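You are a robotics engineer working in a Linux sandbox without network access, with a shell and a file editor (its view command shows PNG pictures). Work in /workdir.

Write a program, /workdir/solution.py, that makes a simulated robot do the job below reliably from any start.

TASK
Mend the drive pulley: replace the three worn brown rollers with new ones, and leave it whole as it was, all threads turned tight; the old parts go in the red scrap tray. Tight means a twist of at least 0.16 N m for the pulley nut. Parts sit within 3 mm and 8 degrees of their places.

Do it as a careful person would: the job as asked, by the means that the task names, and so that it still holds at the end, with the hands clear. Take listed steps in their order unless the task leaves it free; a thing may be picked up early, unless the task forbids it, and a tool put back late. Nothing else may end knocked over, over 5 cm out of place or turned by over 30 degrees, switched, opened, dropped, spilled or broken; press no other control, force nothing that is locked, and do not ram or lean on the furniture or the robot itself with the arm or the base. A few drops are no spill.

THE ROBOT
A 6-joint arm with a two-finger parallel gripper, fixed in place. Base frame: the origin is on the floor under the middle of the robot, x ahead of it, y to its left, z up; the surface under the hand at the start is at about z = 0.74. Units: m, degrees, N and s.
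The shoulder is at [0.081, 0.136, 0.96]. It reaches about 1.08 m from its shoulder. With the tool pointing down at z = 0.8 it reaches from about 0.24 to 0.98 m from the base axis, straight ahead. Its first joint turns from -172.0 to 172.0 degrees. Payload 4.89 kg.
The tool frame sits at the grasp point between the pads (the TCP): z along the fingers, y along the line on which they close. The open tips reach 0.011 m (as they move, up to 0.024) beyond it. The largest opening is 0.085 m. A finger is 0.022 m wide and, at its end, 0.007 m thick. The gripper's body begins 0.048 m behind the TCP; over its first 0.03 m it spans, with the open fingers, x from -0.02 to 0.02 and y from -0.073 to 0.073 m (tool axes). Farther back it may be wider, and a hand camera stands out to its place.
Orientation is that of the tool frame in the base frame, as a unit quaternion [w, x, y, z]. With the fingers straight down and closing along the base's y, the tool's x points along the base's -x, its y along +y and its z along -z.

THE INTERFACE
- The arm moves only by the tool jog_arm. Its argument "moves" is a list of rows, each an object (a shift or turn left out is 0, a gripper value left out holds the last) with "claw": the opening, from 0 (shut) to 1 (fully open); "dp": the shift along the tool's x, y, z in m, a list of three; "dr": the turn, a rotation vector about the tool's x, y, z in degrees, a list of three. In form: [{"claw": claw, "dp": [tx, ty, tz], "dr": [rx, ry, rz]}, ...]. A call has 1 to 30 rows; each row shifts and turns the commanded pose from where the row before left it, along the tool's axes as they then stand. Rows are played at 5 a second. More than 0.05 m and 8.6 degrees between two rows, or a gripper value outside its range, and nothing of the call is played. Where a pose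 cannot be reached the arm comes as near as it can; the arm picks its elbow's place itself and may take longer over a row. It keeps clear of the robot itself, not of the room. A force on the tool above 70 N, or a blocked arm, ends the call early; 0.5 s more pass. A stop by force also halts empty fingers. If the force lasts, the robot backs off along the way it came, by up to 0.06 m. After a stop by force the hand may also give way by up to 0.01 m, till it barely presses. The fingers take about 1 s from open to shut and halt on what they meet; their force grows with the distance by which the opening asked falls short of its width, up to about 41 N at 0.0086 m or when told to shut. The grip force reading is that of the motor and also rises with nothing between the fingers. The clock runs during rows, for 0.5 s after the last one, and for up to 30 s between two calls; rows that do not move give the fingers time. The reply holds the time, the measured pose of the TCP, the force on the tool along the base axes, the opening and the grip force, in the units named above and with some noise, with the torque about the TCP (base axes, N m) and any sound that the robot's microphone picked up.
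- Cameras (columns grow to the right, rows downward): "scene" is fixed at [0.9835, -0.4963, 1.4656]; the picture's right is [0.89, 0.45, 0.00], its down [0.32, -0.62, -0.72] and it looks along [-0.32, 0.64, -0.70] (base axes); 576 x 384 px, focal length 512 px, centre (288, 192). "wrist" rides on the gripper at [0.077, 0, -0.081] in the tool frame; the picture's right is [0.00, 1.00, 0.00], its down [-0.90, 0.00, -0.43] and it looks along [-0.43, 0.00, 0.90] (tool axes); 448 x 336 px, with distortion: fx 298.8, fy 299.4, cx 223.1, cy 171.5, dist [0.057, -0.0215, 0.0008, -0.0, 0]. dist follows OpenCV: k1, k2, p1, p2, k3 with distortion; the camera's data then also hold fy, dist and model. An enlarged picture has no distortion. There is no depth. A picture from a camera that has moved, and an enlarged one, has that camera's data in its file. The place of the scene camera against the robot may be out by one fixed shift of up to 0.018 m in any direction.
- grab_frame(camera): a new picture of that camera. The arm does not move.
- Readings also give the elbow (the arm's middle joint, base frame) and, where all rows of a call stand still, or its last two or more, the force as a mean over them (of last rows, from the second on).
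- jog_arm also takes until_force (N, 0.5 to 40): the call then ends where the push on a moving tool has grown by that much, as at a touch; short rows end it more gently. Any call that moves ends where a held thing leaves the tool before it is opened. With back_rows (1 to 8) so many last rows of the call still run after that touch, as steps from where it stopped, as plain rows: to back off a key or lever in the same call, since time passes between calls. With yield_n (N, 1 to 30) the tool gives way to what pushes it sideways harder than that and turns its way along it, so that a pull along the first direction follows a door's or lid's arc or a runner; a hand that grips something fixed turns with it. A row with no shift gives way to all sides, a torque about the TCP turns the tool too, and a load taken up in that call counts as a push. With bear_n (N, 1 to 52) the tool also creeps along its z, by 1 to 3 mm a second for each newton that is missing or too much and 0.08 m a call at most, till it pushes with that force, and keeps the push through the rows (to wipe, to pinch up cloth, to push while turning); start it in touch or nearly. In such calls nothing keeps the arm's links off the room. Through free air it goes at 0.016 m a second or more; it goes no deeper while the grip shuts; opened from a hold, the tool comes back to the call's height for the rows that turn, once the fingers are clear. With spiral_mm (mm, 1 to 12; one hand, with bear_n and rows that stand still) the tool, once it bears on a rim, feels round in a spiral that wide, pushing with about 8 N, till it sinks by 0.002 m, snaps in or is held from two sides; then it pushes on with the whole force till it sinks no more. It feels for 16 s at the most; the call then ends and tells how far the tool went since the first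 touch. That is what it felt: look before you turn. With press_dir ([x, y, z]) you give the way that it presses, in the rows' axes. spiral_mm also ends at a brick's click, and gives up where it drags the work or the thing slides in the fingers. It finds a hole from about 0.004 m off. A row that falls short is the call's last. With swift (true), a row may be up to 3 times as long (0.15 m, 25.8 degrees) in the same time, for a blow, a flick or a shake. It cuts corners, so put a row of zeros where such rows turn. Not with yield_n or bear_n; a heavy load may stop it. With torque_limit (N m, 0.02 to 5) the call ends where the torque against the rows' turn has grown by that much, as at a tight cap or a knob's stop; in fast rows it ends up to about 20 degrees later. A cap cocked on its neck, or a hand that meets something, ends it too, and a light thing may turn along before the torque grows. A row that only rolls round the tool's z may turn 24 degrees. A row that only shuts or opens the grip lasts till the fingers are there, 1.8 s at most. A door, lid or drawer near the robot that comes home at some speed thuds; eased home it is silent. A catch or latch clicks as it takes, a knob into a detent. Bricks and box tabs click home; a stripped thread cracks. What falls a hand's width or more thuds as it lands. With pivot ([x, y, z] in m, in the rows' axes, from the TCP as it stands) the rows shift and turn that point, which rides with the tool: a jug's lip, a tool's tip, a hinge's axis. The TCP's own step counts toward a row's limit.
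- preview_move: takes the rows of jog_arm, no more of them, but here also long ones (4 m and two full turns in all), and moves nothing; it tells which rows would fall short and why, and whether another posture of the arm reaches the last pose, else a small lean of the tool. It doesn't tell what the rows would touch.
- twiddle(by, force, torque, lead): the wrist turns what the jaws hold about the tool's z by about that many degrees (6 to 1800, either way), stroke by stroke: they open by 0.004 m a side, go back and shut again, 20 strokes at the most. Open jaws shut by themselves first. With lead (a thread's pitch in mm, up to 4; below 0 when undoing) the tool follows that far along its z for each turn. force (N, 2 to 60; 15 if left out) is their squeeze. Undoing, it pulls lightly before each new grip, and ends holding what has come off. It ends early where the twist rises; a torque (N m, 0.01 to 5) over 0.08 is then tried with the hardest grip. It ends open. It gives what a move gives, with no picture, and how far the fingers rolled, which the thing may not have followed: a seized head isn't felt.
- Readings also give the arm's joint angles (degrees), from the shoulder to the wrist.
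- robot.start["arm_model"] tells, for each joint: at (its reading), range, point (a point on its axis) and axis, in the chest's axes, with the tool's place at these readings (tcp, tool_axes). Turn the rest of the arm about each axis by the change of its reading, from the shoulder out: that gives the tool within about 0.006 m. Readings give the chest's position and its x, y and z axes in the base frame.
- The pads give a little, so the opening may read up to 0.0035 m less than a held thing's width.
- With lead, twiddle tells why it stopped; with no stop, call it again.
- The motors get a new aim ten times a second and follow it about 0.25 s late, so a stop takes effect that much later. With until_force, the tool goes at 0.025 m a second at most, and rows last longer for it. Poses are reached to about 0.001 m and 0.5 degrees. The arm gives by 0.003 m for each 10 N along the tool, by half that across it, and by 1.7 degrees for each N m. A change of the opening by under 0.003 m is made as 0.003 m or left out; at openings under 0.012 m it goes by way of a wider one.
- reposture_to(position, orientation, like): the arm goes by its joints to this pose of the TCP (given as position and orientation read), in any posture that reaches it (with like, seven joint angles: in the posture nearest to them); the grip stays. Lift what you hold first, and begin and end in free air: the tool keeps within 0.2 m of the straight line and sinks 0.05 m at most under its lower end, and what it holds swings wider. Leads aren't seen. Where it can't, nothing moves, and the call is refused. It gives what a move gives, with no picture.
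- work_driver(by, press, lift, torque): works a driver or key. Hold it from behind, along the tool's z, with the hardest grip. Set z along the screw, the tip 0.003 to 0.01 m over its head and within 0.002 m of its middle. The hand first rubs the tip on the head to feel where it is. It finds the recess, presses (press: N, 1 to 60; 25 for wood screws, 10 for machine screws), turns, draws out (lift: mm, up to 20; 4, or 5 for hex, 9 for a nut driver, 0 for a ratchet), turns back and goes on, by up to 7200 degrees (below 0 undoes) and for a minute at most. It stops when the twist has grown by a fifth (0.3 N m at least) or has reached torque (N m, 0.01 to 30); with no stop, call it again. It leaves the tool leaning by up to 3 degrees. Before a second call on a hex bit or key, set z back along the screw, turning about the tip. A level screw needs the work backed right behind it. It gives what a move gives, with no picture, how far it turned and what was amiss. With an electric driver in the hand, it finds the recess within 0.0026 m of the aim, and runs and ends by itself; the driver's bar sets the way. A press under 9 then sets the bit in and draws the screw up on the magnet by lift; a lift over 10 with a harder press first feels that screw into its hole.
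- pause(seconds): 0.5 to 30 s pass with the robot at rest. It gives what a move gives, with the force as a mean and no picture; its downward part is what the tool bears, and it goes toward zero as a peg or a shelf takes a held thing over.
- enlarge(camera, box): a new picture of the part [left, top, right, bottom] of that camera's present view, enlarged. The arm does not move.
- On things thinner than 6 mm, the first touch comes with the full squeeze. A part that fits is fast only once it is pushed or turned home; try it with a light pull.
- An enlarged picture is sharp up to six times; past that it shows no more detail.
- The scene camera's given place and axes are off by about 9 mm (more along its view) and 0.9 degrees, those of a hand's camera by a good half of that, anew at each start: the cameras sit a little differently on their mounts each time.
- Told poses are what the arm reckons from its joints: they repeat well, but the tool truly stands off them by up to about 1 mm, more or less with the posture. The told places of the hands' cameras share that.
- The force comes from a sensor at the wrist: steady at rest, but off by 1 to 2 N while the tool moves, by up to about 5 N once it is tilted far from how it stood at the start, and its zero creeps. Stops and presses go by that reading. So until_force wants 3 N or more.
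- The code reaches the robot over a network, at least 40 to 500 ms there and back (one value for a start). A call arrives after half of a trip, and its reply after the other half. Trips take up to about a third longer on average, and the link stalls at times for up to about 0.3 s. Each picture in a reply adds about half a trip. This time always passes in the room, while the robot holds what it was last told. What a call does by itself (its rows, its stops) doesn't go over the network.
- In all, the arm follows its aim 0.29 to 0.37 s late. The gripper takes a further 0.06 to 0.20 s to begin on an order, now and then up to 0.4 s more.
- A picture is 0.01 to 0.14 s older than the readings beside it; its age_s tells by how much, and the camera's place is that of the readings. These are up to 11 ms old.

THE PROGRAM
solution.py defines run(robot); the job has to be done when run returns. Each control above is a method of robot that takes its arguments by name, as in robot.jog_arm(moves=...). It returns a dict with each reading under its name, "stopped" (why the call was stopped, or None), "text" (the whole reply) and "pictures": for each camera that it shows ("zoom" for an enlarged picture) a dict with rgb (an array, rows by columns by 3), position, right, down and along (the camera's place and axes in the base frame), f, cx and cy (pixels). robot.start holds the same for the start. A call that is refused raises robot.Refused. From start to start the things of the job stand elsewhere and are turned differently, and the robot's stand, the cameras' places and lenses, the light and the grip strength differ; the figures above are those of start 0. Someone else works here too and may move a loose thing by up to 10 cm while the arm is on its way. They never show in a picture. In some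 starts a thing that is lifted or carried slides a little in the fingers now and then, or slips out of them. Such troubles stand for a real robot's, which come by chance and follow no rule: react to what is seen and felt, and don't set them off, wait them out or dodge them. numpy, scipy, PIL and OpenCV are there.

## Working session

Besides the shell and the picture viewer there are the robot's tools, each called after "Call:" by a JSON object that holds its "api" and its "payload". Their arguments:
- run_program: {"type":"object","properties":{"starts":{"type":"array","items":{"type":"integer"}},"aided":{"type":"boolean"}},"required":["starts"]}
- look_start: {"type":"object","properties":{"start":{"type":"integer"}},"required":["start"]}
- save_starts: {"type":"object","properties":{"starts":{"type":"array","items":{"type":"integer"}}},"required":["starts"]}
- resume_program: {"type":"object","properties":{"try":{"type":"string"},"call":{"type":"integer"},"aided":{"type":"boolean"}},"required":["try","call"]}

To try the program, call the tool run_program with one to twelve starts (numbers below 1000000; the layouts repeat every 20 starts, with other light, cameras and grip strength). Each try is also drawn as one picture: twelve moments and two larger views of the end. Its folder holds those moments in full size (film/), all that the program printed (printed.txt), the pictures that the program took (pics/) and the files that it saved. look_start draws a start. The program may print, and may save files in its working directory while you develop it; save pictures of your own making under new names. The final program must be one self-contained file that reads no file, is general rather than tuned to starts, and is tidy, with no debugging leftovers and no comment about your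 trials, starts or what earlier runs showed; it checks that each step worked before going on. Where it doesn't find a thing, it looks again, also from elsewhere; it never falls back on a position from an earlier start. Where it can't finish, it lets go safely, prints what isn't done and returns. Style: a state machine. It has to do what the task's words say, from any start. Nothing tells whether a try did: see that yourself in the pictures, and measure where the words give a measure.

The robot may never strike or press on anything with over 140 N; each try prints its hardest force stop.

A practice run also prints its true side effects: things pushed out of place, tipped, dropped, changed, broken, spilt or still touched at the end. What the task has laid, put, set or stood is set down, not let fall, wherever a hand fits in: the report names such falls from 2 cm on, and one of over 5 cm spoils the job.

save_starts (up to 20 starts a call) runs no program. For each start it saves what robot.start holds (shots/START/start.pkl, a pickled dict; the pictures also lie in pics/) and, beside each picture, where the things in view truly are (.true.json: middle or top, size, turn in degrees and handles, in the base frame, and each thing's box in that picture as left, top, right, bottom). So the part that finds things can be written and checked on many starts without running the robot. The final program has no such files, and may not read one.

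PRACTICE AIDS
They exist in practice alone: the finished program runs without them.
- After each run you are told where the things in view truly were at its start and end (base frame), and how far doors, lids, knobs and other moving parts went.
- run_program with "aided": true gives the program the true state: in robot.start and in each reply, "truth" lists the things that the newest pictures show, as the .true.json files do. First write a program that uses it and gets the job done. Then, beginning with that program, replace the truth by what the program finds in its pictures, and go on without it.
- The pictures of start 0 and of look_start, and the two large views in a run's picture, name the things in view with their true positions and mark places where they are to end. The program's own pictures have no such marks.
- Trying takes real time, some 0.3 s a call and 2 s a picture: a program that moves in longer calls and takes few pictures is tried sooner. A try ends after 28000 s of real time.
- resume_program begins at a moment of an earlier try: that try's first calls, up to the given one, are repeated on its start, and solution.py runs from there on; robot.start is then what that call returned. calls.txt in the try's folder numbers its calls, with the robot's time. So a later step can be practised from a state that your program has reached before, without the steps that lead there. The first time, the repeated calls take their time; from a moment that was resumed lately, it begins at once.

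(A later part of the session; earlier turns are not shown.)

View /workdir/pics/t.png

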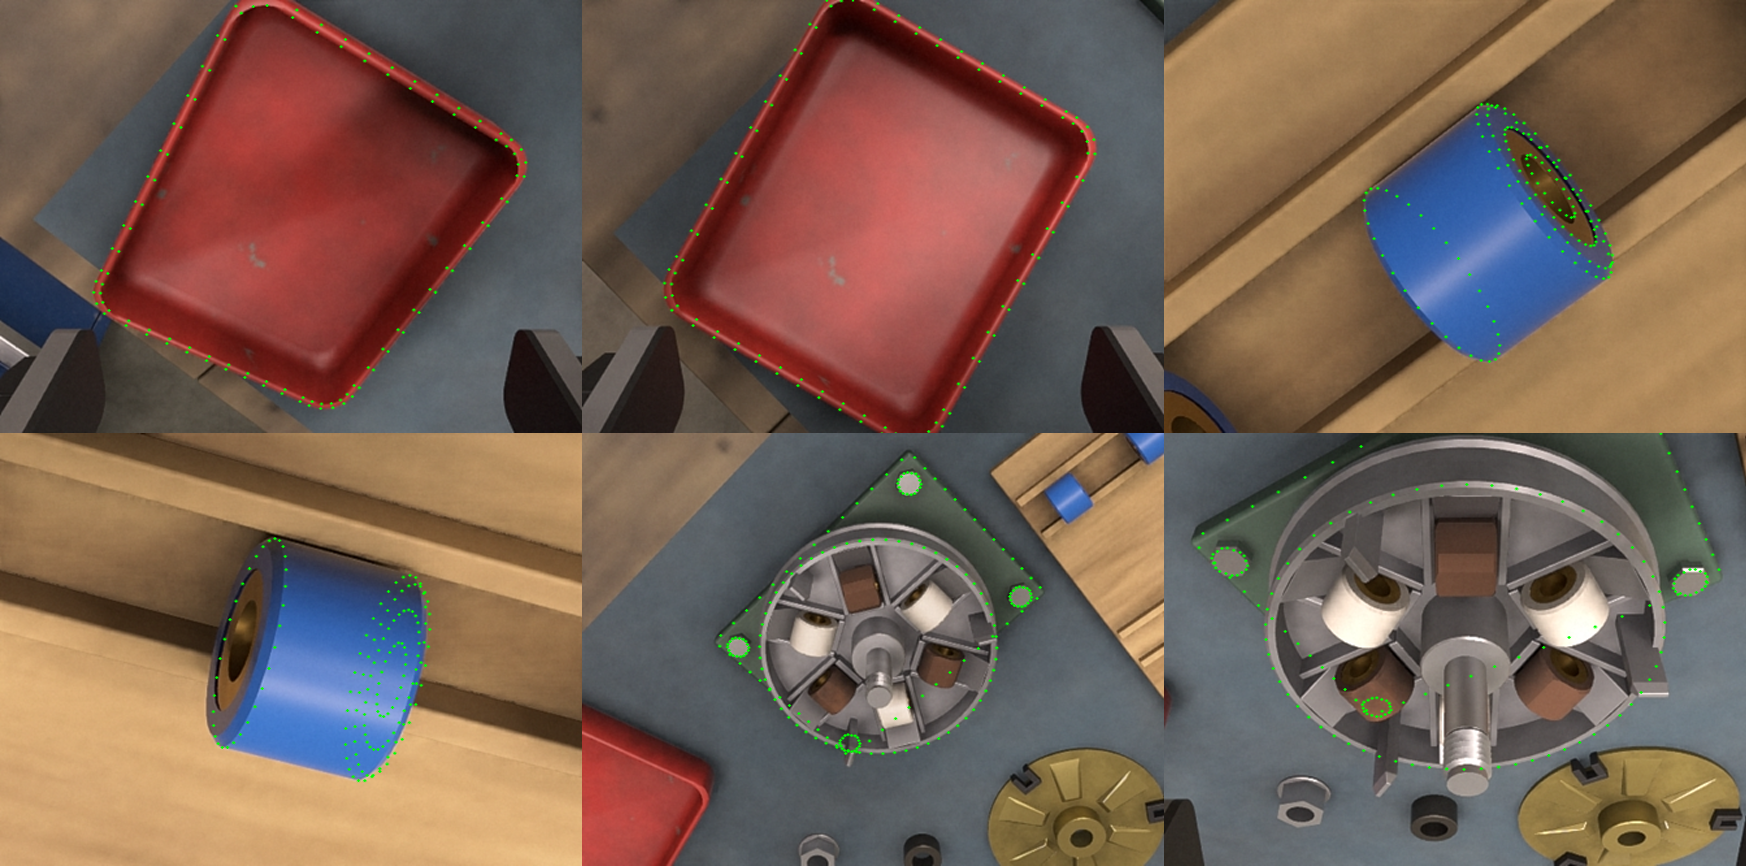

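```bash
cd /workdir; ls -la . dev runs; cat dev/base.py; cat dev/meas.py
```

```text
.:
total 36
drwxr-xr-x  7 agent agent 4096 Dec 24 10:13 .
drwxr-xr-x 22 root  root  4096 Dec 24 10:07 ..
drwxr-xr-x  2 agent agent 4096 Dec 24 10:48 dev
drwxr-xr-x  2 agent agent 4096 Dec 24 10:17 pics
drwxr-xr-x 10 agent agent 4096 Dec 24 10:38 runs
drwxr-xr-x 22 agent agent 4096 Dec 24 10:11 shots
-rw-r--r--  1 agent agent 6211 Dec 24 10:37 solution.py
drwxr-xr-x  3 agent agent 4096 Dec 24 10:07 start0

dev:
total 88
drwxr-xr-x 2 agent agent 4096 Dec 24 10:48 .
drwxr-xr-x 7 agent agent 4096 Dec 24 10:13 ..
-rw-r--r-- 1 agent agent 4661 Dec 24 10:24 base.py
-rw-r--r-- 1 agent agent 1270 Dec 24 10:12 e1.py
-rw-r--r-- 1 agent agent 1221 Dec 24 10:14 e2.py
-rw-r--r-- 1 agent agent 1180 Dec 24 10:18 e3.py
-rw-r--r-- 1 agent agent 2470 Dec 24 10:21 e4.py
-rw-r--r-- 1 agent agent 2088 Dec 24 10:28 e5.py
-rw-r--r-- 1 agent agent 3516 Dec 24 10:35 e6.py
-rw-r--r-- 1 agent agent 1550 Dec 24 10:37 e7.py
-rw-r--r-- 1 agent agent 1069 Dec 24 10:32 m1.py
-rw-r--r-- 1 agent agent 1378 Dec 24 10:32 m2.py
-rw-r--r-- 1 agent agent  883 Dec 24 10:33 m3.py
-rw-r--r-- 1 agent agent 2141 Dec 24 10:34 m4.py
-rw-r--r-- 1 agent agent 1725 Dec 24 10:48 m5.py
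-rw-r--r-- 1 agent agent 4417 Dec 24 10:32 meas.py
-rw-r--r-- 1 agent agent  417 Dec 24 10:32 par1.pkl
-rw-r--r-- 1 agent agent  517 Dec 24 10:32 par2.pkl
-rwxr-xr-x 1 agent agent  119 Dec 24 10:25 pp.sh
-rw-r--r-- 1 agent agent  711 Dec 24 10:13 tile.py

runs:
total 40
drwxr-xr-x 10 agent agent 4096 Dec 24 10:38 .
drwxr-xr-x  7 agent agent 4096 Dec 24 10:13 ..
drwxr-xr-x  4 agent agent 4096 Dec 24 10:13 002_start0
drwxr-xr-x  4 agent agent 4096 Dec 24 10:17 003_start0
drwxr-xr-x  4 agent agent 4096 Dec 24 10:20 004_start0
drwxr-xr-x  4 agent agent 4096 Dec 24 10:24 005_start0
drwxr-xr-x  4 agent agent 4096 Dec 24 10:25 006_start0
drwxr-xr-x  4 agent agent 4096 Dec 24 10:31 007_start0
drwxr-xr-x  4 agent agent 4096 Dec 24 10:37 008_start0
drwxr-xr-x  4 agent agent 4096 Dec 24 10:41 009_start0
import math, pickle
import numpy as np
import cv2
from scipy.spatial.transform import Rotation as Rot

def down(yaw):
    """tool down; yaw = heading of tool x axis (deg)"""
    a = math.radians(yaw)
    x = np.array([math.cos(a), math.sin(a), 0.0]); z = np.array([0, 0, -1.0])
    return np.column_stack([x, np.cross(z, x), z])

def quat_R(q):
    return Rot.from_quat([q[1], q[2], q[3], q[0]]).as_matrix()

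class Arm:
    def __init__(s, robot):
        s.robot = robot; s.r = robot.start
        s.p = np.array(s.r['position'], float); s.R = quat_R(s.r['orientation']); s.n = 0
    def pose(s):
        return np.array(s.r['position'], float), quat_R(s.r['orientation'])
    def sync(s):
        s.p, s.R = s.pose()
    def rows(s, p, R, step=0.045, turn=8.0, p0=None, R0=None):
        p0 = s.p if p0 is None else p0; R0 = s.R if R0 is None else R0
        rv = Rot.from_matrix(R0.T @ R).as_rotvec(degrees=True)
        n = max(1, math.ceil(np.linalg.norm(p - p0) / step), math.ceil(np.linalg.norm(rv) / turn))
        out = []; Rc = R0
        for i in range(n):
            out.append({'dp': [float(v) for v in Rc.T @ (p - p0) / n], 'dr': [float(v) for v in rv / n]})
            Rc = Rc @ Rot.from_rotvec(rv / n, degrees=True).as_matrix()
        return out
    def go(s, p=None, R=None, claw=None, step=0.045, turn=8.0, wait=0, **kw):
        p = s.p if p is None else np.array(p, float); R = s.R if R is None else R
        rows = s.rows(p, R, step, turn) + [{} for _ in range(wait)]
        rows = [dict(r) if r else {'dp': [0, 0, 0]} for r in rows]
        if claw is not None: rows[0]['claw'] = claw
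        for i in range(0, len(rows), 30):
            s.r = s.robot.jog_arm(moves=rows[i:i + 30], **kw)
            if s.r['stopped']:
                s.sync(); return s.r
        s.p, s.R = p, R
        return s.r
    def show(s, tag):
        r = s.r
        print(tag, 't', r['time'], 'p', r['position'], 'cmd', np.round(s.p, 4), 'q', r['orientation'], 'F', r['force'], 'T', r['torque'], 'w', r['gripper_width'], 'gf', r['gripper_force'], 'j', r['joint angles'], 'stop', r['stopped'])
    def save(s, r, name):
        d = {k: v for k, v in r.items()}
        pickle.dump(d, open(name + '.pkl', 'wb'))

def truth(r, name):
    return [t for t in r.get('truth', []) if t['name'] == name and 'centre' in t]

def project(pic, P):
    d = np.atleast_2d(P) - pic['position']
    z = d @ pic['along']; x = d @ pic['right'] / z; y = d @ pic['down'] / z
    if 'dist' in pic:
        k1, k2, p1, p2, k3 = pic['dist']; r2 = x * x + y * y; g = 1 + k1 * r2 + k2 * r2 ** 2 + k3 * r2 ** 3
        x, y = x * g + 2 * p1 * x * y + p2 * (r2 + 2 * x * x), y * g + p1 * (r2 + 2 * y * y) + 2 * p2 * x * y
    return np.stack([pic['cx'] + pic['f'] * x, pic['cy'] + pic.get('fy', pic['f']) * y], -1)

def zoom_at(robot, arm, P, half, cam='wrist'):
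    """enlarged picture round the point P, half = half height in m"""
    if cam == 'wrist':
        p0, R0 = np.array(robot.start['position']), quat_R(robot.start['orientation'])
        w = arm.w0
        p, R = arm.pose()
        pic = dict(w); pic['position'] = p + R @ arm.cam_t
        for k in ('right', 'down', 'along'): pic[k] = R @ arm.cam_ax[k]
        W, H = 448, 336
    else:
        pic = arm.s0; W, H = 576, 384
    uv = project(pic, P)[0]; d = (np.array(P) - pic['position']) @ pic['along']
    h = pic['f'] * half / d; w = h * W / H
    l = min(max(uv[0] - w, 0), W - 2 * w); t = min(max(uv[1] - h, 0), H - 2 * h)
    box = [max(0, int(l)), max(0, int(t)), min(W, int(l + 2 * w)), min(H, int(t + 2 * h))]
    return robot.enlarge(camera=cam, box=box)

def init_cams(a, robot):
    st = robot.start
    if 'wrist' not in st.get('pictures', {}):
        st = robot.grab_frame(camera='wrist'); print(st.keys())
        a.s0 = robot.grab_frame(camera='scene')['pictures']['scene']
    else:
        a.s0 = st['pictures']['scene']
    w = st['pictures']['wrist']; a.w0 = w
    p, R = a.pose()
    a.cam_t = R.T @ (w['position'] - p); a.cam_ax = {k: R.T @ w[k] for k in ('right', 'down', 'along')}

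def heading(R):
    return math.degrees(math.atan2(R[1, 0], R[0, 0]))

def roll(a, deg, dz=0.0, per=20.0, claw=None, wait=0, **kw):
    """deg>0: counter-clockwise from above"""
    n = max(1, math.ceil(abs(deg) / per))
    rows = [{'dp': [0, 0, -dz / n], 'dr': [0, 0, -deg / n]} for _ in range(n)] + [{'dp': [0, 0, 0]} for _ in range(wait)]
    if claw is not None: rows[0]['claw'] = claw
    a.r = a.robot.jog_arm(moves=rows, **kw)
    if a.r['stopped']: a.sync()
    else:
        a.p = a.p + a.R @ np.array([0, 0, -dz]); a.R = a.R @ Rot.from_rotvec([0, 0, -deg], degrees=True).as_matrix()
    return a.r
import json, cv2, math, numpy as np
from scipy.spatial.transform import Rotation as Rot
from scipy.optimize import least_squares
from scipy.ndimage import map_coordinates
def load(path):
    d = json.load(open(path + '.json')); d = {k: (np.array(v) if isinstance(v, list) else v) for k, v in d.items()}
    d['rgb'] = cv2.imread(path + '.png')[..., ::-1].copy(); d['name'] = path.split('/')[-1]; return d
def cam(pic, fix):
    R = np.column_stack([pic['right'], pic['down'], pic['along']])
    U, _, V = np.linalg.svd(R); R = U @ V
    return pic['position'] + R @ (fix[:3] * 1e-3), R @ Rot.from_rotvec(fix[3:6], degrees=True).as_matrix()
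def proj(pic, fix, P):
    t, R = cam(pic, fix); c = (np.atleast_2d(P) - t) @ R
    k = 1 + (fix[6] * 0.01 if len(fix) > 6 else 0)
    return np.stack([pic['cx'] + k * pic['f'] * c[:, 0] / c[:, 2], pic['cy'] + k * pic['f'] * c[:, 1] / c[:, 2]], -1)
def circle(r, z, n=48, c=(0, 0)):
    a = np.arange(n) * 2 * np.pi / n
    return np.stack([c[0] + r * np.cos(a), c[1] + r * np.sin(a), z + 0 * a], 1), np.stack([-np.sin(a), np.cos(a), 0 * a], 1)
def line(A, B, n=8):
    A, B = np.array(A, float), np.array(B, float); s = (np.arange(n) + 0.5)[:, None] / n
    return A + s * (B - A), np.tile((B - A) / np.linalg.norm(B - A), (n, 1))
def poly(pts, n=6):
    return cat([line(pts[i], pts[(i + 1) % len(pts)], n) for i in range(len(pts))])
def ngon(k, r, z, a0=0, c=(0, 0), n=6):
    a = np.radians(a0) + np.arange(k) * 2 * np.pi / k
    return poly(np.stack([c[0] + r * np.cos(a), c[1] + r * np.sin(a), z + 0 * a], 1), n)
def cat(l): return np.vstack([x[0] for x in l]), np.vstack([x[1] for x in l])
def rz(e, deg):
    R = Rot.from_euler('z', deg, degrees=True).as_matrix(); return e[0] @ R.T, e[1] @ R.T
def place(e, x, y, z, yaw):
    P, T = rz(e, yaw); return (P + [x, y, z]) * 1e-3, T
def search(pic, uv, nrm, L):
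    if 'g' not in pic: pic['g'] = cv2.GaussianBlur(np.sqrt(pic['rgb'].astype(np.float32)), (0, 0), 0.7)
    s = np.arange(-L, L + 0.01, 0.25); tn = np.stack([-nrm[:, 1], nrm[:, 0]], 1)
    prof = 0
    for o in (-1.5, 0, 1.5):
        q = uv[:, None] + s[None, :, None] * nrm[:, None] + o * tn[:, None]
        prof = prof + cv2.remap(pic['g'], q[..., 0].astype(np.float32), q[..., 1].astype(np.float32), cv2.INTER_CUBIC)
    g = np.linalg.norm(np.gradient(prof / 3, axis=1), axis=2) * 4
    i = np.argmax(g * np.exp(-0.5 * (s / L) ** 2), 1)
    ok = (i > 0) & (i < len(s) - 1) & (g[np.arange(len(i)), i] > 0.2)
    h, w = pic['rgb'].shape[:2]
    ok &= (uv[:, 0] > 3) & (uv[:, 0] < w - 4) & (uv[:, 1] > 3) & (uv[:, 1] < h - 4)
    return uv + s[i][:, None] * nrm, ok
def fit(pics, model, par, free, Ls=(8, 5, 3, 2, 1.5), verbose=True):
    par = dict(par)
    def fx(p): return np.array([p[k] for k in ('tx', 'ty', 'tz', 'rx', 'ry', 'rz', 'kf')])
    for L in Ls:
        P, T = model(par); obs = []
        for pic in pics:
            uv = proj(pic, fx(par), P); t = proj(pic, fx(par), P + 1e-4 * T) - uv; t /= np.linalg.norm(t, axis=1)[:, None] + 1e-12
            n = np.stack([-t[:, 1], t[:, 0]], 1); q, ok = search(pic, uv, n, L); obs.append((q, n, ok))
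        def res(x):
            p = {**par, **dict(zip(free, x))}; P, _ = model(p)
            return np.concatenate([((proj(pic, fx(p), P) - q) * n).sum(1)[ok] for pic, (q, n, ok) in zip(pics, obs)])
        s = least_squares(res, [par[k] for k in free], loss='cauchy', f_scale=max(0.4, L / 5), diff_step=None, x_scale=1.0)
        par.update(zip(free, s.x))
    if verbose: print({k: round(float(par[k]), 2) for k in free}, 'median', np.median(np.abs(s.fun)).round(2), len(s.fun))
    return par
def draw(pics, model, par, scale=2):
    out = []
    fix = np.array([par[k] for k in ('tx', 'ty', 'tz', 'rx', 'ry', 'rz', 'kf')])
    for pic in pics:
        im = cv2.resize(pic['rgb'][..., ::-1], None, fx=scale, fy=scale, interpolation=cv2.INTER_CUBIC)
        for u, v in (proj(pic, fix, model(par)[0]) + 0.5) * scale - 0.5:
            if abs(u) < 5000 and abs(v) < 5000: cv2.circle(im, (int(u * 16), int(v * 16)), 14, (0, 255, 0), -1, cv2.LINE_AA, 4)
        out.append(im)
    return out
def tri(obs, fix):
    A = np.zeros((3, 3)); b = np.zeros(3)
    for pic, uv in obs:
        t, R = cam(pic, fix); d = R @ [(uv[0] - pic['cx']) / pic['f'], (uv[1] - pic['cy']) / pic['f'], 1]; d /= np.linalg.norm(d)
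        M = np.eye(3) - np.outer(d, d); A += M; b += M @ t
    return np.linalg.solve(A, b)
```

```bash
cd /workdir; cat dev/e7.py; cat dev/pp.sh dev/tile.py; ls runs/*/ | head -100
```

```text
def run(robot):
    a = Arm(robot); init_cams(a, robot)
    def tr():
        r = zoom_at(robot, a, a.pose()[0] - [0, 0, 0.018], 0.03)
        print('   truth', [(t['centre'], t['yaw'], t['tilt'], t['foot_top_z']) for t in truth(r, 'pulley nut')])
    a.show('start')
    a.go(a.p - [0, 0, 0.001], wait=2); a.show('press')
    for k in range(5):
        roll(a, -60, -0.00125 / 6, wait=2); a.show('turn')
    tr()
    a.go(a.p + [0, 0, 0.002], wait=2); a.show('pull')
    a.go(a.p - [0, 0, 0.0012], wait=2); a.show('back')
    for i in range(10):
        a.go(claw=0.34); roll(a, 300); a.show('open back'); a.go(claw=0); 
        roll(a, -300, -0.00125 * 300 / 360, torque_limit=0.12); a.show('turned'); 
        if a.r['stopped']: break
    tr()
    for k in range(4):
        roll(a, -3, per=1, wait=2); a.show('tight'); print(a.r['text'].split('\n')[3:7])
    tr()
    a.go(claw=0.4); a.sync(); a.go(a.p + [0, 0, 0.06]); a.sync()
    rng = np.random.default_rng(0)
    def err(tag):
        p, R = a.pose(); print(tag, np.round((p - a.p) * 1e3, 1), np.round(Rot.from_matrix(R @ a.R.T).as_rotvec(degrees=True), 2))
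    for s in (0.0003, 0.001, 0.003, 0.02):
        for k in range(3):
            d = rng.normal(size=3); d *= s / np.linalg.norm(d)
            for sg in (1, -1):
                a.go(a.p + sg * d); err(f'{np.round(sg*d*1e3,1)}')
        a.go(wait=2); err('wait')
    for k in range(3):
        a.go(a.p + [0.1, 0, 0]); err('far'); a.go(); err(' wait'); a.go(a.p - [0.1, 0, 0], wait=2); err('far back waited'); a.go(); err(' wait')
#!/bin/bash
cut -c1-${2:-330} $1/printed.txt | sed 's/ q \[[^]]*\]//; s/ stop None//; s/j \[.*, \([-0-9.]*\)\]/j7 \1/'
import sys, cv2, numpy as np
def tile(ims, cols, scale=1.0):
    ims=[cv2.resize(i,None,fx=scale,fy=scale,interpolation=cv2.INTER_CUBIC) if scale!=1 else i for i in ims]
    h=max(i.shape[0] for i in ims); w=max(i.shape[1] for i in ims)
    rows=(len(ims)+cols-1)//cols
    out=np.zeros((rows*h,cols*w,3),np.uint8)
    for k,i in enumerate(ims):
        r,c=divmod(k,cols); out[r*h:r*h+i.shape[0],c*w:c*w+i.shape[1]]=i
    return out
if __name__=='__main__':
    out,cols,scale=sys.argv[1],int(sys.argv[2]),float(sys.argv[3])
    ims=[]
    for f in sys.argv[4:]:
        im=cv2.imread(f); cv2.putText(im,f.split('/')[-1][:-4],(3,12),0,0.4,(0,255,0),1); ims.append(im)
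    cv2.imwrite(out,tile(ims,cols,scale))
runs/002_start0/:
calls.txt
film
film.png
pics
printed.txt
solution.py
z1.pkl

runs/003_start0/:
calls.txt
film
film.png
pics
printed.txt
solution.py

runs/004_start0/:
calls.txt
film
film.png
pics
printed.txt
solution.py

runs/005_start0/:
calls.txt
film
film.png
pics
printed.txt
solution.py

runs/006_start0/:
calls.txt
film
film.png
pics
printed.txt
solution.py

runs/007_start0/:
calls.txt
film
film.png
pics
printed.txt
solution.py

runs/008_start0/:
calls.txt
film
film.png
pics
printed.txt
solution.py

runs/009_start0/:
calls.txt
film
film.png
pics
printed.txt
solution.py
```

View /workdir/start0/pics/000_scene.png

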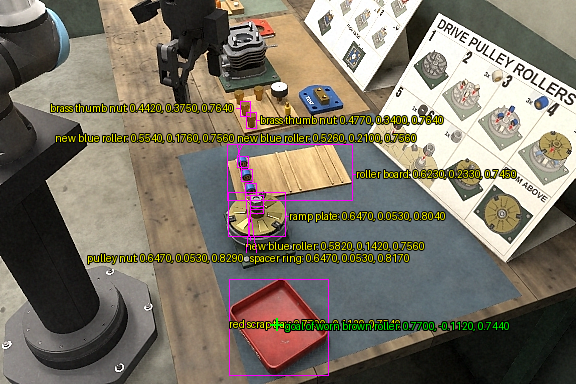

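```bash
cd /workdir; ls runs/003_start0/pics runs/006_start0/pics runs/007_start0/pics runs/008_start0/pics | grep png | tr '\n' ' '; cat dev/m1.py dev/m2.py; cat dev/e6.py; python3 dev/tile.py /tmp/a.png 4 0.6 $(ls runs/007_start0/pics/*zoom.png | head -16)
```

```text
000_scene.png 000_wrist.png 001_zoom.png 002_zoom.png 003_zoom.png 004_zoom.png 005_zoom.png 007_zoom.png 008_zoom.png 010_zoom.png 014_zoom.png 015_zoom.png 017_zoom.png 018_zoom.png 021_zoom.png 024_zoom.png 027_zoom.png 030_zoom.png 069_wrist.png 070_scene.png 086_zoom.png 090_zoom.png 095_zoom.png 102_zoom.png 105_zoom.png 111_zoom.png 113_wrist.png 114_zoom.png 121_wrist.png 125_zoom.png 126_zoom.png 128_zoom.png 131_wrist.png 132_scene.png 134_zoom.png 136_zoom.png 138_zoom.png 141_zoom.png 143_zoom.png 145_zoom.png 148_zoom.png 150_zoom.png 152_zoom.png 154_zoom.png 155_zoom.png 158_zoom.png 159_zoom.png 161_zoom.png 162_zoom.png 164_zoom.png 169_zoom.png 171_zoom.png 173_zoom.png 177_zoom.png 180_zoom.png 182_zoom.png 186_zoom.png 188_zoom.png 191_zoom.png 195_zoom.png 196_zoom.png 198_zoom.png 199_zoom.png 201_zoom.png 202_zoom.png 207_zoom.png 209_zoom.png 211_zoom.png 215_zoom.png 217_zoom.png 219_zoom.png 221_zoom.png 223_zoom.png 226_zoom.png 228_zoom.png 231_zoom.png 132_wrist.png 133_scene.png 137_zoom.png 142_zoom.png 144_zoom.png 151_zoom.png 155_zoom.png 158_zoom.png 164_zoom.png 168_zoom.png 175_zoom.png 181_zoom.png 183_zoom.png 186_zoom.png 191_zoom.png 198_zoom.png 201_zoom.png 207_zoom.png 216_zoom.png 218_zoom.png from meas import *; from tile import tile
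import pickle
D='../runs/007_start0/pics/'
pics={n:load(D+f'{n}_zoom') for n in (134,136,138,141,143,145,148,150,152,154,155,158,159,161,162,164)}
# shaft top centre by hand
pts={134:(232,226),136:(234,227),138:(233,226),145:(233,226),148:(232,226),152:(229,203),154:(236,169),155:(254,174),158:(232,269),161:(236,218),162:(251,283),164:(236,218)}
def res(x):
    return np.concatenate([proj(pics[n],x[:6],x[6:]*1e-3)[0]-uv for n,uv in pts.items()])
s=least_squares(res,[0,0,0,0,0,0,647,53,833]); print(s.x.round(2),np.abs(s.fun).max())
par=dict(zip(('tx','ty','tz','rx','ry','rz','x','y','zs'),s.x)); par.update(kf=0,yaw=-45,rs=5.1,rb=12,zb=796,ro=54,ri=52,zr=786,bo=48,zbo=752,rbo=6,abo=0)
def model(p):
    e=[circle(p['rs'],p['zs'],32),circle(p['rb'],p['zb'],48),circle(p['ro'],p['zr'],90),circle(p['ri'],p['zr'],90)]
    return place(cat(e),p['x'],p['y'],0,p['yaw'])
L=list(pics.values())
cv2.imwrite('../pics/t.png',tile(draw([pics[n] for n in (134,154,158,161)],model,par,1.5),2))
pickle.dump(par,open('par1.pkl','wb'))
from meas import *; from tile import tile
import pickle
D='../runs/007_start0/pics/'
pics={n:load(D+f'{n}_zoom') for n in (134,136,138,141,143,145,148,150,152,154,155,158,159,161,162,164)}
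par=pickle.load(open('par1.pkl','rb'))
fix=np.array([par[k] for k in ('tx','ty','tz','rx','ry','rz')])
def loc(P): 
    return (Rot.from_euler('z',-par['yaw'],degrees=True).apply(P*1e3-[par['x'],par['y'],0])).round(1)
def T(**k): return loc(tri([(pics[int(n[1:])],np.array(uv)/1.5) for n,uv in k.items()],fix))
print('bolt',T(p134=(117,243),p154=(96,302),p158=(79,148)),T(p134=(587,156),p154=(596,202),p158=(605,171)))
print('base corner',T(p134=(84,237),p154=(58,301),p158=(33,124)))
print('fin top outer',T(p134=(567,230),p158=(580,299),p161=(640,185)),'inner',T(p134=(533,235),p158=(541,301),p161=(594,185)))
par.update(ro=57,ri=54.6,zr=788,bo=50,zbo=754,rbo=5.5,abo=0)
def model(p):
    e=[circle(p['rs'],p['zs'],32),circle(p['rb'],p['zb'],48),circle(p['ro'],p['zr'],90),circle(p['ri'],p['zr'],90)]
    return place(cat(e),p['x'],p['y'],0,p['yaw'])
L=list(pics.values())
par=fit(L,model,par,'tx ty tz rx ry rz x y zs rs rb zb ro ri zr'.split(),Ls=(4,3,2,2,1.5,1.5))
par2=fit(L,model,par,'tx ty tz rx ry rz kf x y zs rs rb zb ro ri zr'.split(),Ls=(2,1.5,1.5))
for n,p in pics.items():
    print(n,end=' '); fit([p],model,par,['x','y'],Ls=(2,1.5))
pickle.dump(par,open('par2.pkl','wb'))
def mv(a, p=None, R=None, fine=False, **kw):
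    p = a.p.copy() if p is None else p
    R = a.R.copy() if R is None else R
    a.sync()
    r = a.go(p, R, **kw)
    if r['stopped']: print('STOP', r['stopped'][:150])
    elif fine:
        a.show('  before fine'); a.sync(); r = a.go(p, R, wait=1)
    return r
def tr(robot, a, name, P=None, half=0.03):
    r = zoom_at(robot, a, a.pose()[0] - [0, 0, 0.018] if P is None else P, half)
    print('   truth', [(t['centre'], t['yaw'], t['tilt']) for t in truth(r, name)])
def run(robot):
    a = Arm(robot); init_cams(a, robot)
    c = np.array([0.6473, 0.0529])
    def pocket(ang, r=0.031): return c + r * np.array([math.cos(math.radians(ang)), math.sin(math.radians(ang))])
    # worn roller at 195 deg
    P = pocket(195)
    mv(a, [*P, 0.87], down(195), claw=0.26); mv(a, [*P, 0.83], fine=True); a.show('over')
    tr(robot, a, 'worn brown roller', [*P, 0.786])
    mv(a, [*P, 0.80], until_force=4, step=0.003); a.show('tips on wall')
    mv(a, [*P, 0.8085]); a.go(claw=0); a.show('grip'); tr(robot, a, 'worn brown roller')
    mv(a, [*P, 0.865], step=0.02); a.show('up'); tr(robot, a, 'worn brown roller')
    T = [0.77, -0.112]
    mv(a, [*T, 0.865]); mv(a, [*T, 0.79]); mv(a, [*T, 0.76], until_force=4, step=0.003); a.show('tray')
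    a.go(claw=0.3); mv(a, [*T, 0.85]); tr(robot, a, 'worn brown roller', [*T, 0.75], 0.07)
    B = [0.582, 0.142]
    mv(a, [*B, 0.87], down(220), claw=0.3); mv(a, [*B, 0.80], fine=True); tr(robot, a, 'new blue roller', [*B, 0.756])
    mv(a, [*B, 0.7785], until_force=4, step=0.005); a.show('at blue'); a.go(claw=0); a.show('grip'); tr(robot, a, 'new blue roller')
    mv(a, [*B, 0.865], step=0.02); P = pocket(195, 0.0315); mv(a, [*P, 0.865], down(195)); mv(a, [*P, 0.825], fine=True); a.show('over')
    tr(robot, a, 'new blue roller')
    mv(a, [*P, 0.80], until_force=4, step=0.002); a.show('in pocket'); a.go(claw=0.26); mv(a, [*P, 0.87], step=0.02); tr(robot, a, 'new blue roller', [*P, 0.786])
    # plate
    Q = [0.7804, 0.1701]
    mv(a, [*Q, 0.87], down(180), claw=0.45); mv(a, [*Q, 0.79], fine=True); mv(a, [*Q, 0.769], until_force=4, step=0.005); a.go(claw=0); a.show('grip plate')
    tr(robot, a, 'ramp plate', half=0.055)
    mv(a, [*Q, 0.875], step=0.02); mv(a, [*c, 0.875]); mv(a, [*c, 0.869], fine=True); a.show('over'); tr(robot, a, 'ramp plate', half=0.055)
    mv(a, [*c, 0.818], until_force=8, step=0.002); a.show('plate down'); tr(robot, a, 'ramp plate', half=0.055)
    a.go(claw=0.45); mv(a, [*c, 0.875], step=0.02); tr(robot, a, 'ramp plate', [*c, 0.8], half=0.055)
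    Q = [0.7995, 0.0805]
    mv(a, [*Q, 0.875], claw=0.4); mv(a, [*Q, 0.80], fine=True); tr(robot, a, 'spacer ring', [*Q, 0.746]); mv(a, [*Q, 0.7665], until_force=4, step=0.005); a.go(claw=0); a.show('grip spacer')
    mv(a, [*Q, 0.872], step=0.02); mv(a, [*c, 0.872]); mv(a, [*c, 0.865], fine=True); a.show('over'); tr(robot, a, 'spacer ring')
    mv(a, [*c, 0.832], until_force=6, step=0.002); a.show('spacer down'); tr(robot, a, 'spacer ring')
    a.go(claw=0.4); mv(a, [*c, 0.872], step=0.02)
    Q = [0.8003, 0.0197]
    mv(a, [*Q, 0.872]); mv(a, [*Q, 0.80], fine=True); tr(robot, a, 'pulley nut', [*Q, 0.746]); mv(a, [*Q, 0.767], until_force=4, step=0.005); a.go(claw=0); a.show('grip nut')
    mv(a, [*Q, 0.872], step=0.02); mv(a, [*c, 0.872]); roll(a, 160); mv(a, [*c, 0.866], fine=True); a.show('over'); tr(robot, a, 'pulley nut')
    mv(a, [*c, 0.85], until_force=5, step=0.001); a.show('nut down'); tr(robot, a, 'pulley nut')
```

View /tmp/a.png

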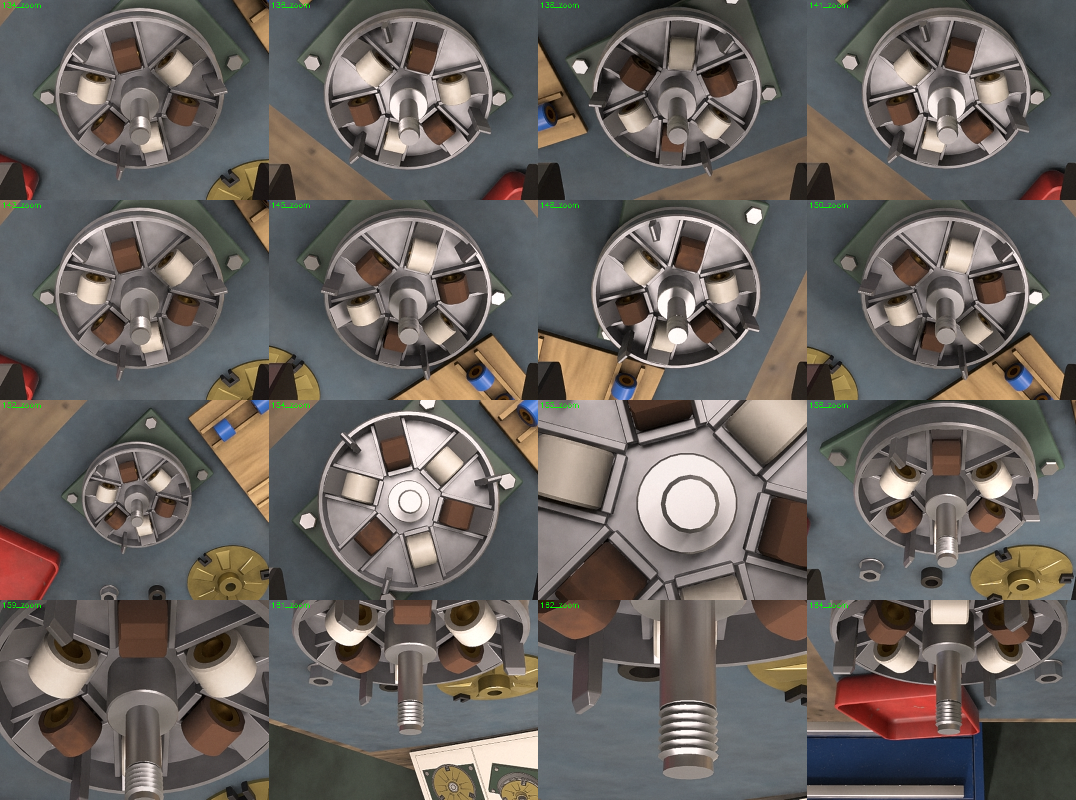

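```bash
cd /workdir; python3 dev/tile.py /tmp/b.png 5 0.55 $(ls runs/008_start0/pics/*zoom.png | head -20); python3 dev/tile.py /tmp/c.png 5 0.55 $(ls runs/003_start0/pics/*zoom.png | head -20); cat shots/0/pics/*scene.true.json | head -60; ls shots/0/pics
```

```text
{"time_s": 0.0, "things": [{"name": "new blue roller", "centre": [0.526, 0.21, 0.756], "size": [0.02, 0.02, 0.015], "yaw": -140.0, "tilt": 90, "foot_top_z": [0.746, 0.766], "box": [237, 156, 248, 167]}, {"name": "new blue roller", "centre": [0.554, 0.176, 0.756], "size": [0.02, 0.02, 0.015], "yaw": -140.0, "tilt": 90, "foot_top_z": [0.746, 0.766], "box": [241, 169, 252, 181]}, {"name": "new blue roller", "centre": [0.582, 0.142, 0.756], "size": [0.02, 0.02, 0.015], "yaw": -140.0, "tilt": 90, "foot_top_z": [0.746, 0.766], "box": [245, 183, 256, 195]}, {"name": "ramp plate", "centre": [0.647, 0.053, 0.804], "size": [0.103, 0.103, 0.014], "yaw": -45.0, "tilt": 0, "foot_top_z": [0.796, 0.811], "box": [228, 192, 285, 236]}, {"name": "spacer ring", "centre": [0.647, 0.053, 0.817], "size": [0.022, 0.022, 0.012], "yaw": -45.0, "tilt": 0, "foot_top_z": [0.811, 0.823], "box": [250, 206, 263, 213]}, {"name": "pulley nut", "centre": [0.647, 0.053, 0.829], "size": [0.024, 0.024, 0.013], "yaw": -45.0, "tilt": 0, "foot_top_z": [0.823, 0.836], "box": [250, 195, 263, 209]}, {"name": "red scrap tray", "top": [0.77, -0.112, 0.744], "size": [0.12, 0.1], "yaw": -29.0}, {"name": "roller board", "centre": [0.623, 0.233, 0.745], "size": [0.132, 0.24, 0.01], "yaw": -50.0, "tilt": 0, "foot_top_z": [0.74, 0.75], "box": [227, 144, 352, 200]}, {"name": "brass thumb nut", "centre": [0.477, 0.34, 0.764], "size": [0.024, 0.024, 0.032], "yaw": -45.0, "tilt": 0, "foot_top_z": [0.748, 0.78], "box": [246, 112, 256, 128]}, {"name": "red scrap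 tray", "centre": [0.77, -0.112, 0.754], "size": [0.13, 0.11, 0.028], "yaw": -29.0, "tilt": 0, "foot_top_z": [0.74, 0.768], "box": [229, 279, 328, 375]}, {"name": "brass thumb nut", "centre": [0.442, 0.375, 0.764], "size": [0.024, 0.024, 0.032], "yaw": -45.0, "tilt": 0, "foot_top_z": [0.748, 0.78], "box": [240, 101, 250, 116]}]}000_scene.json
000_scene.png
000_scene.true.json
000_wrist.json
000_wrist.png
000_wrist.true.json
```

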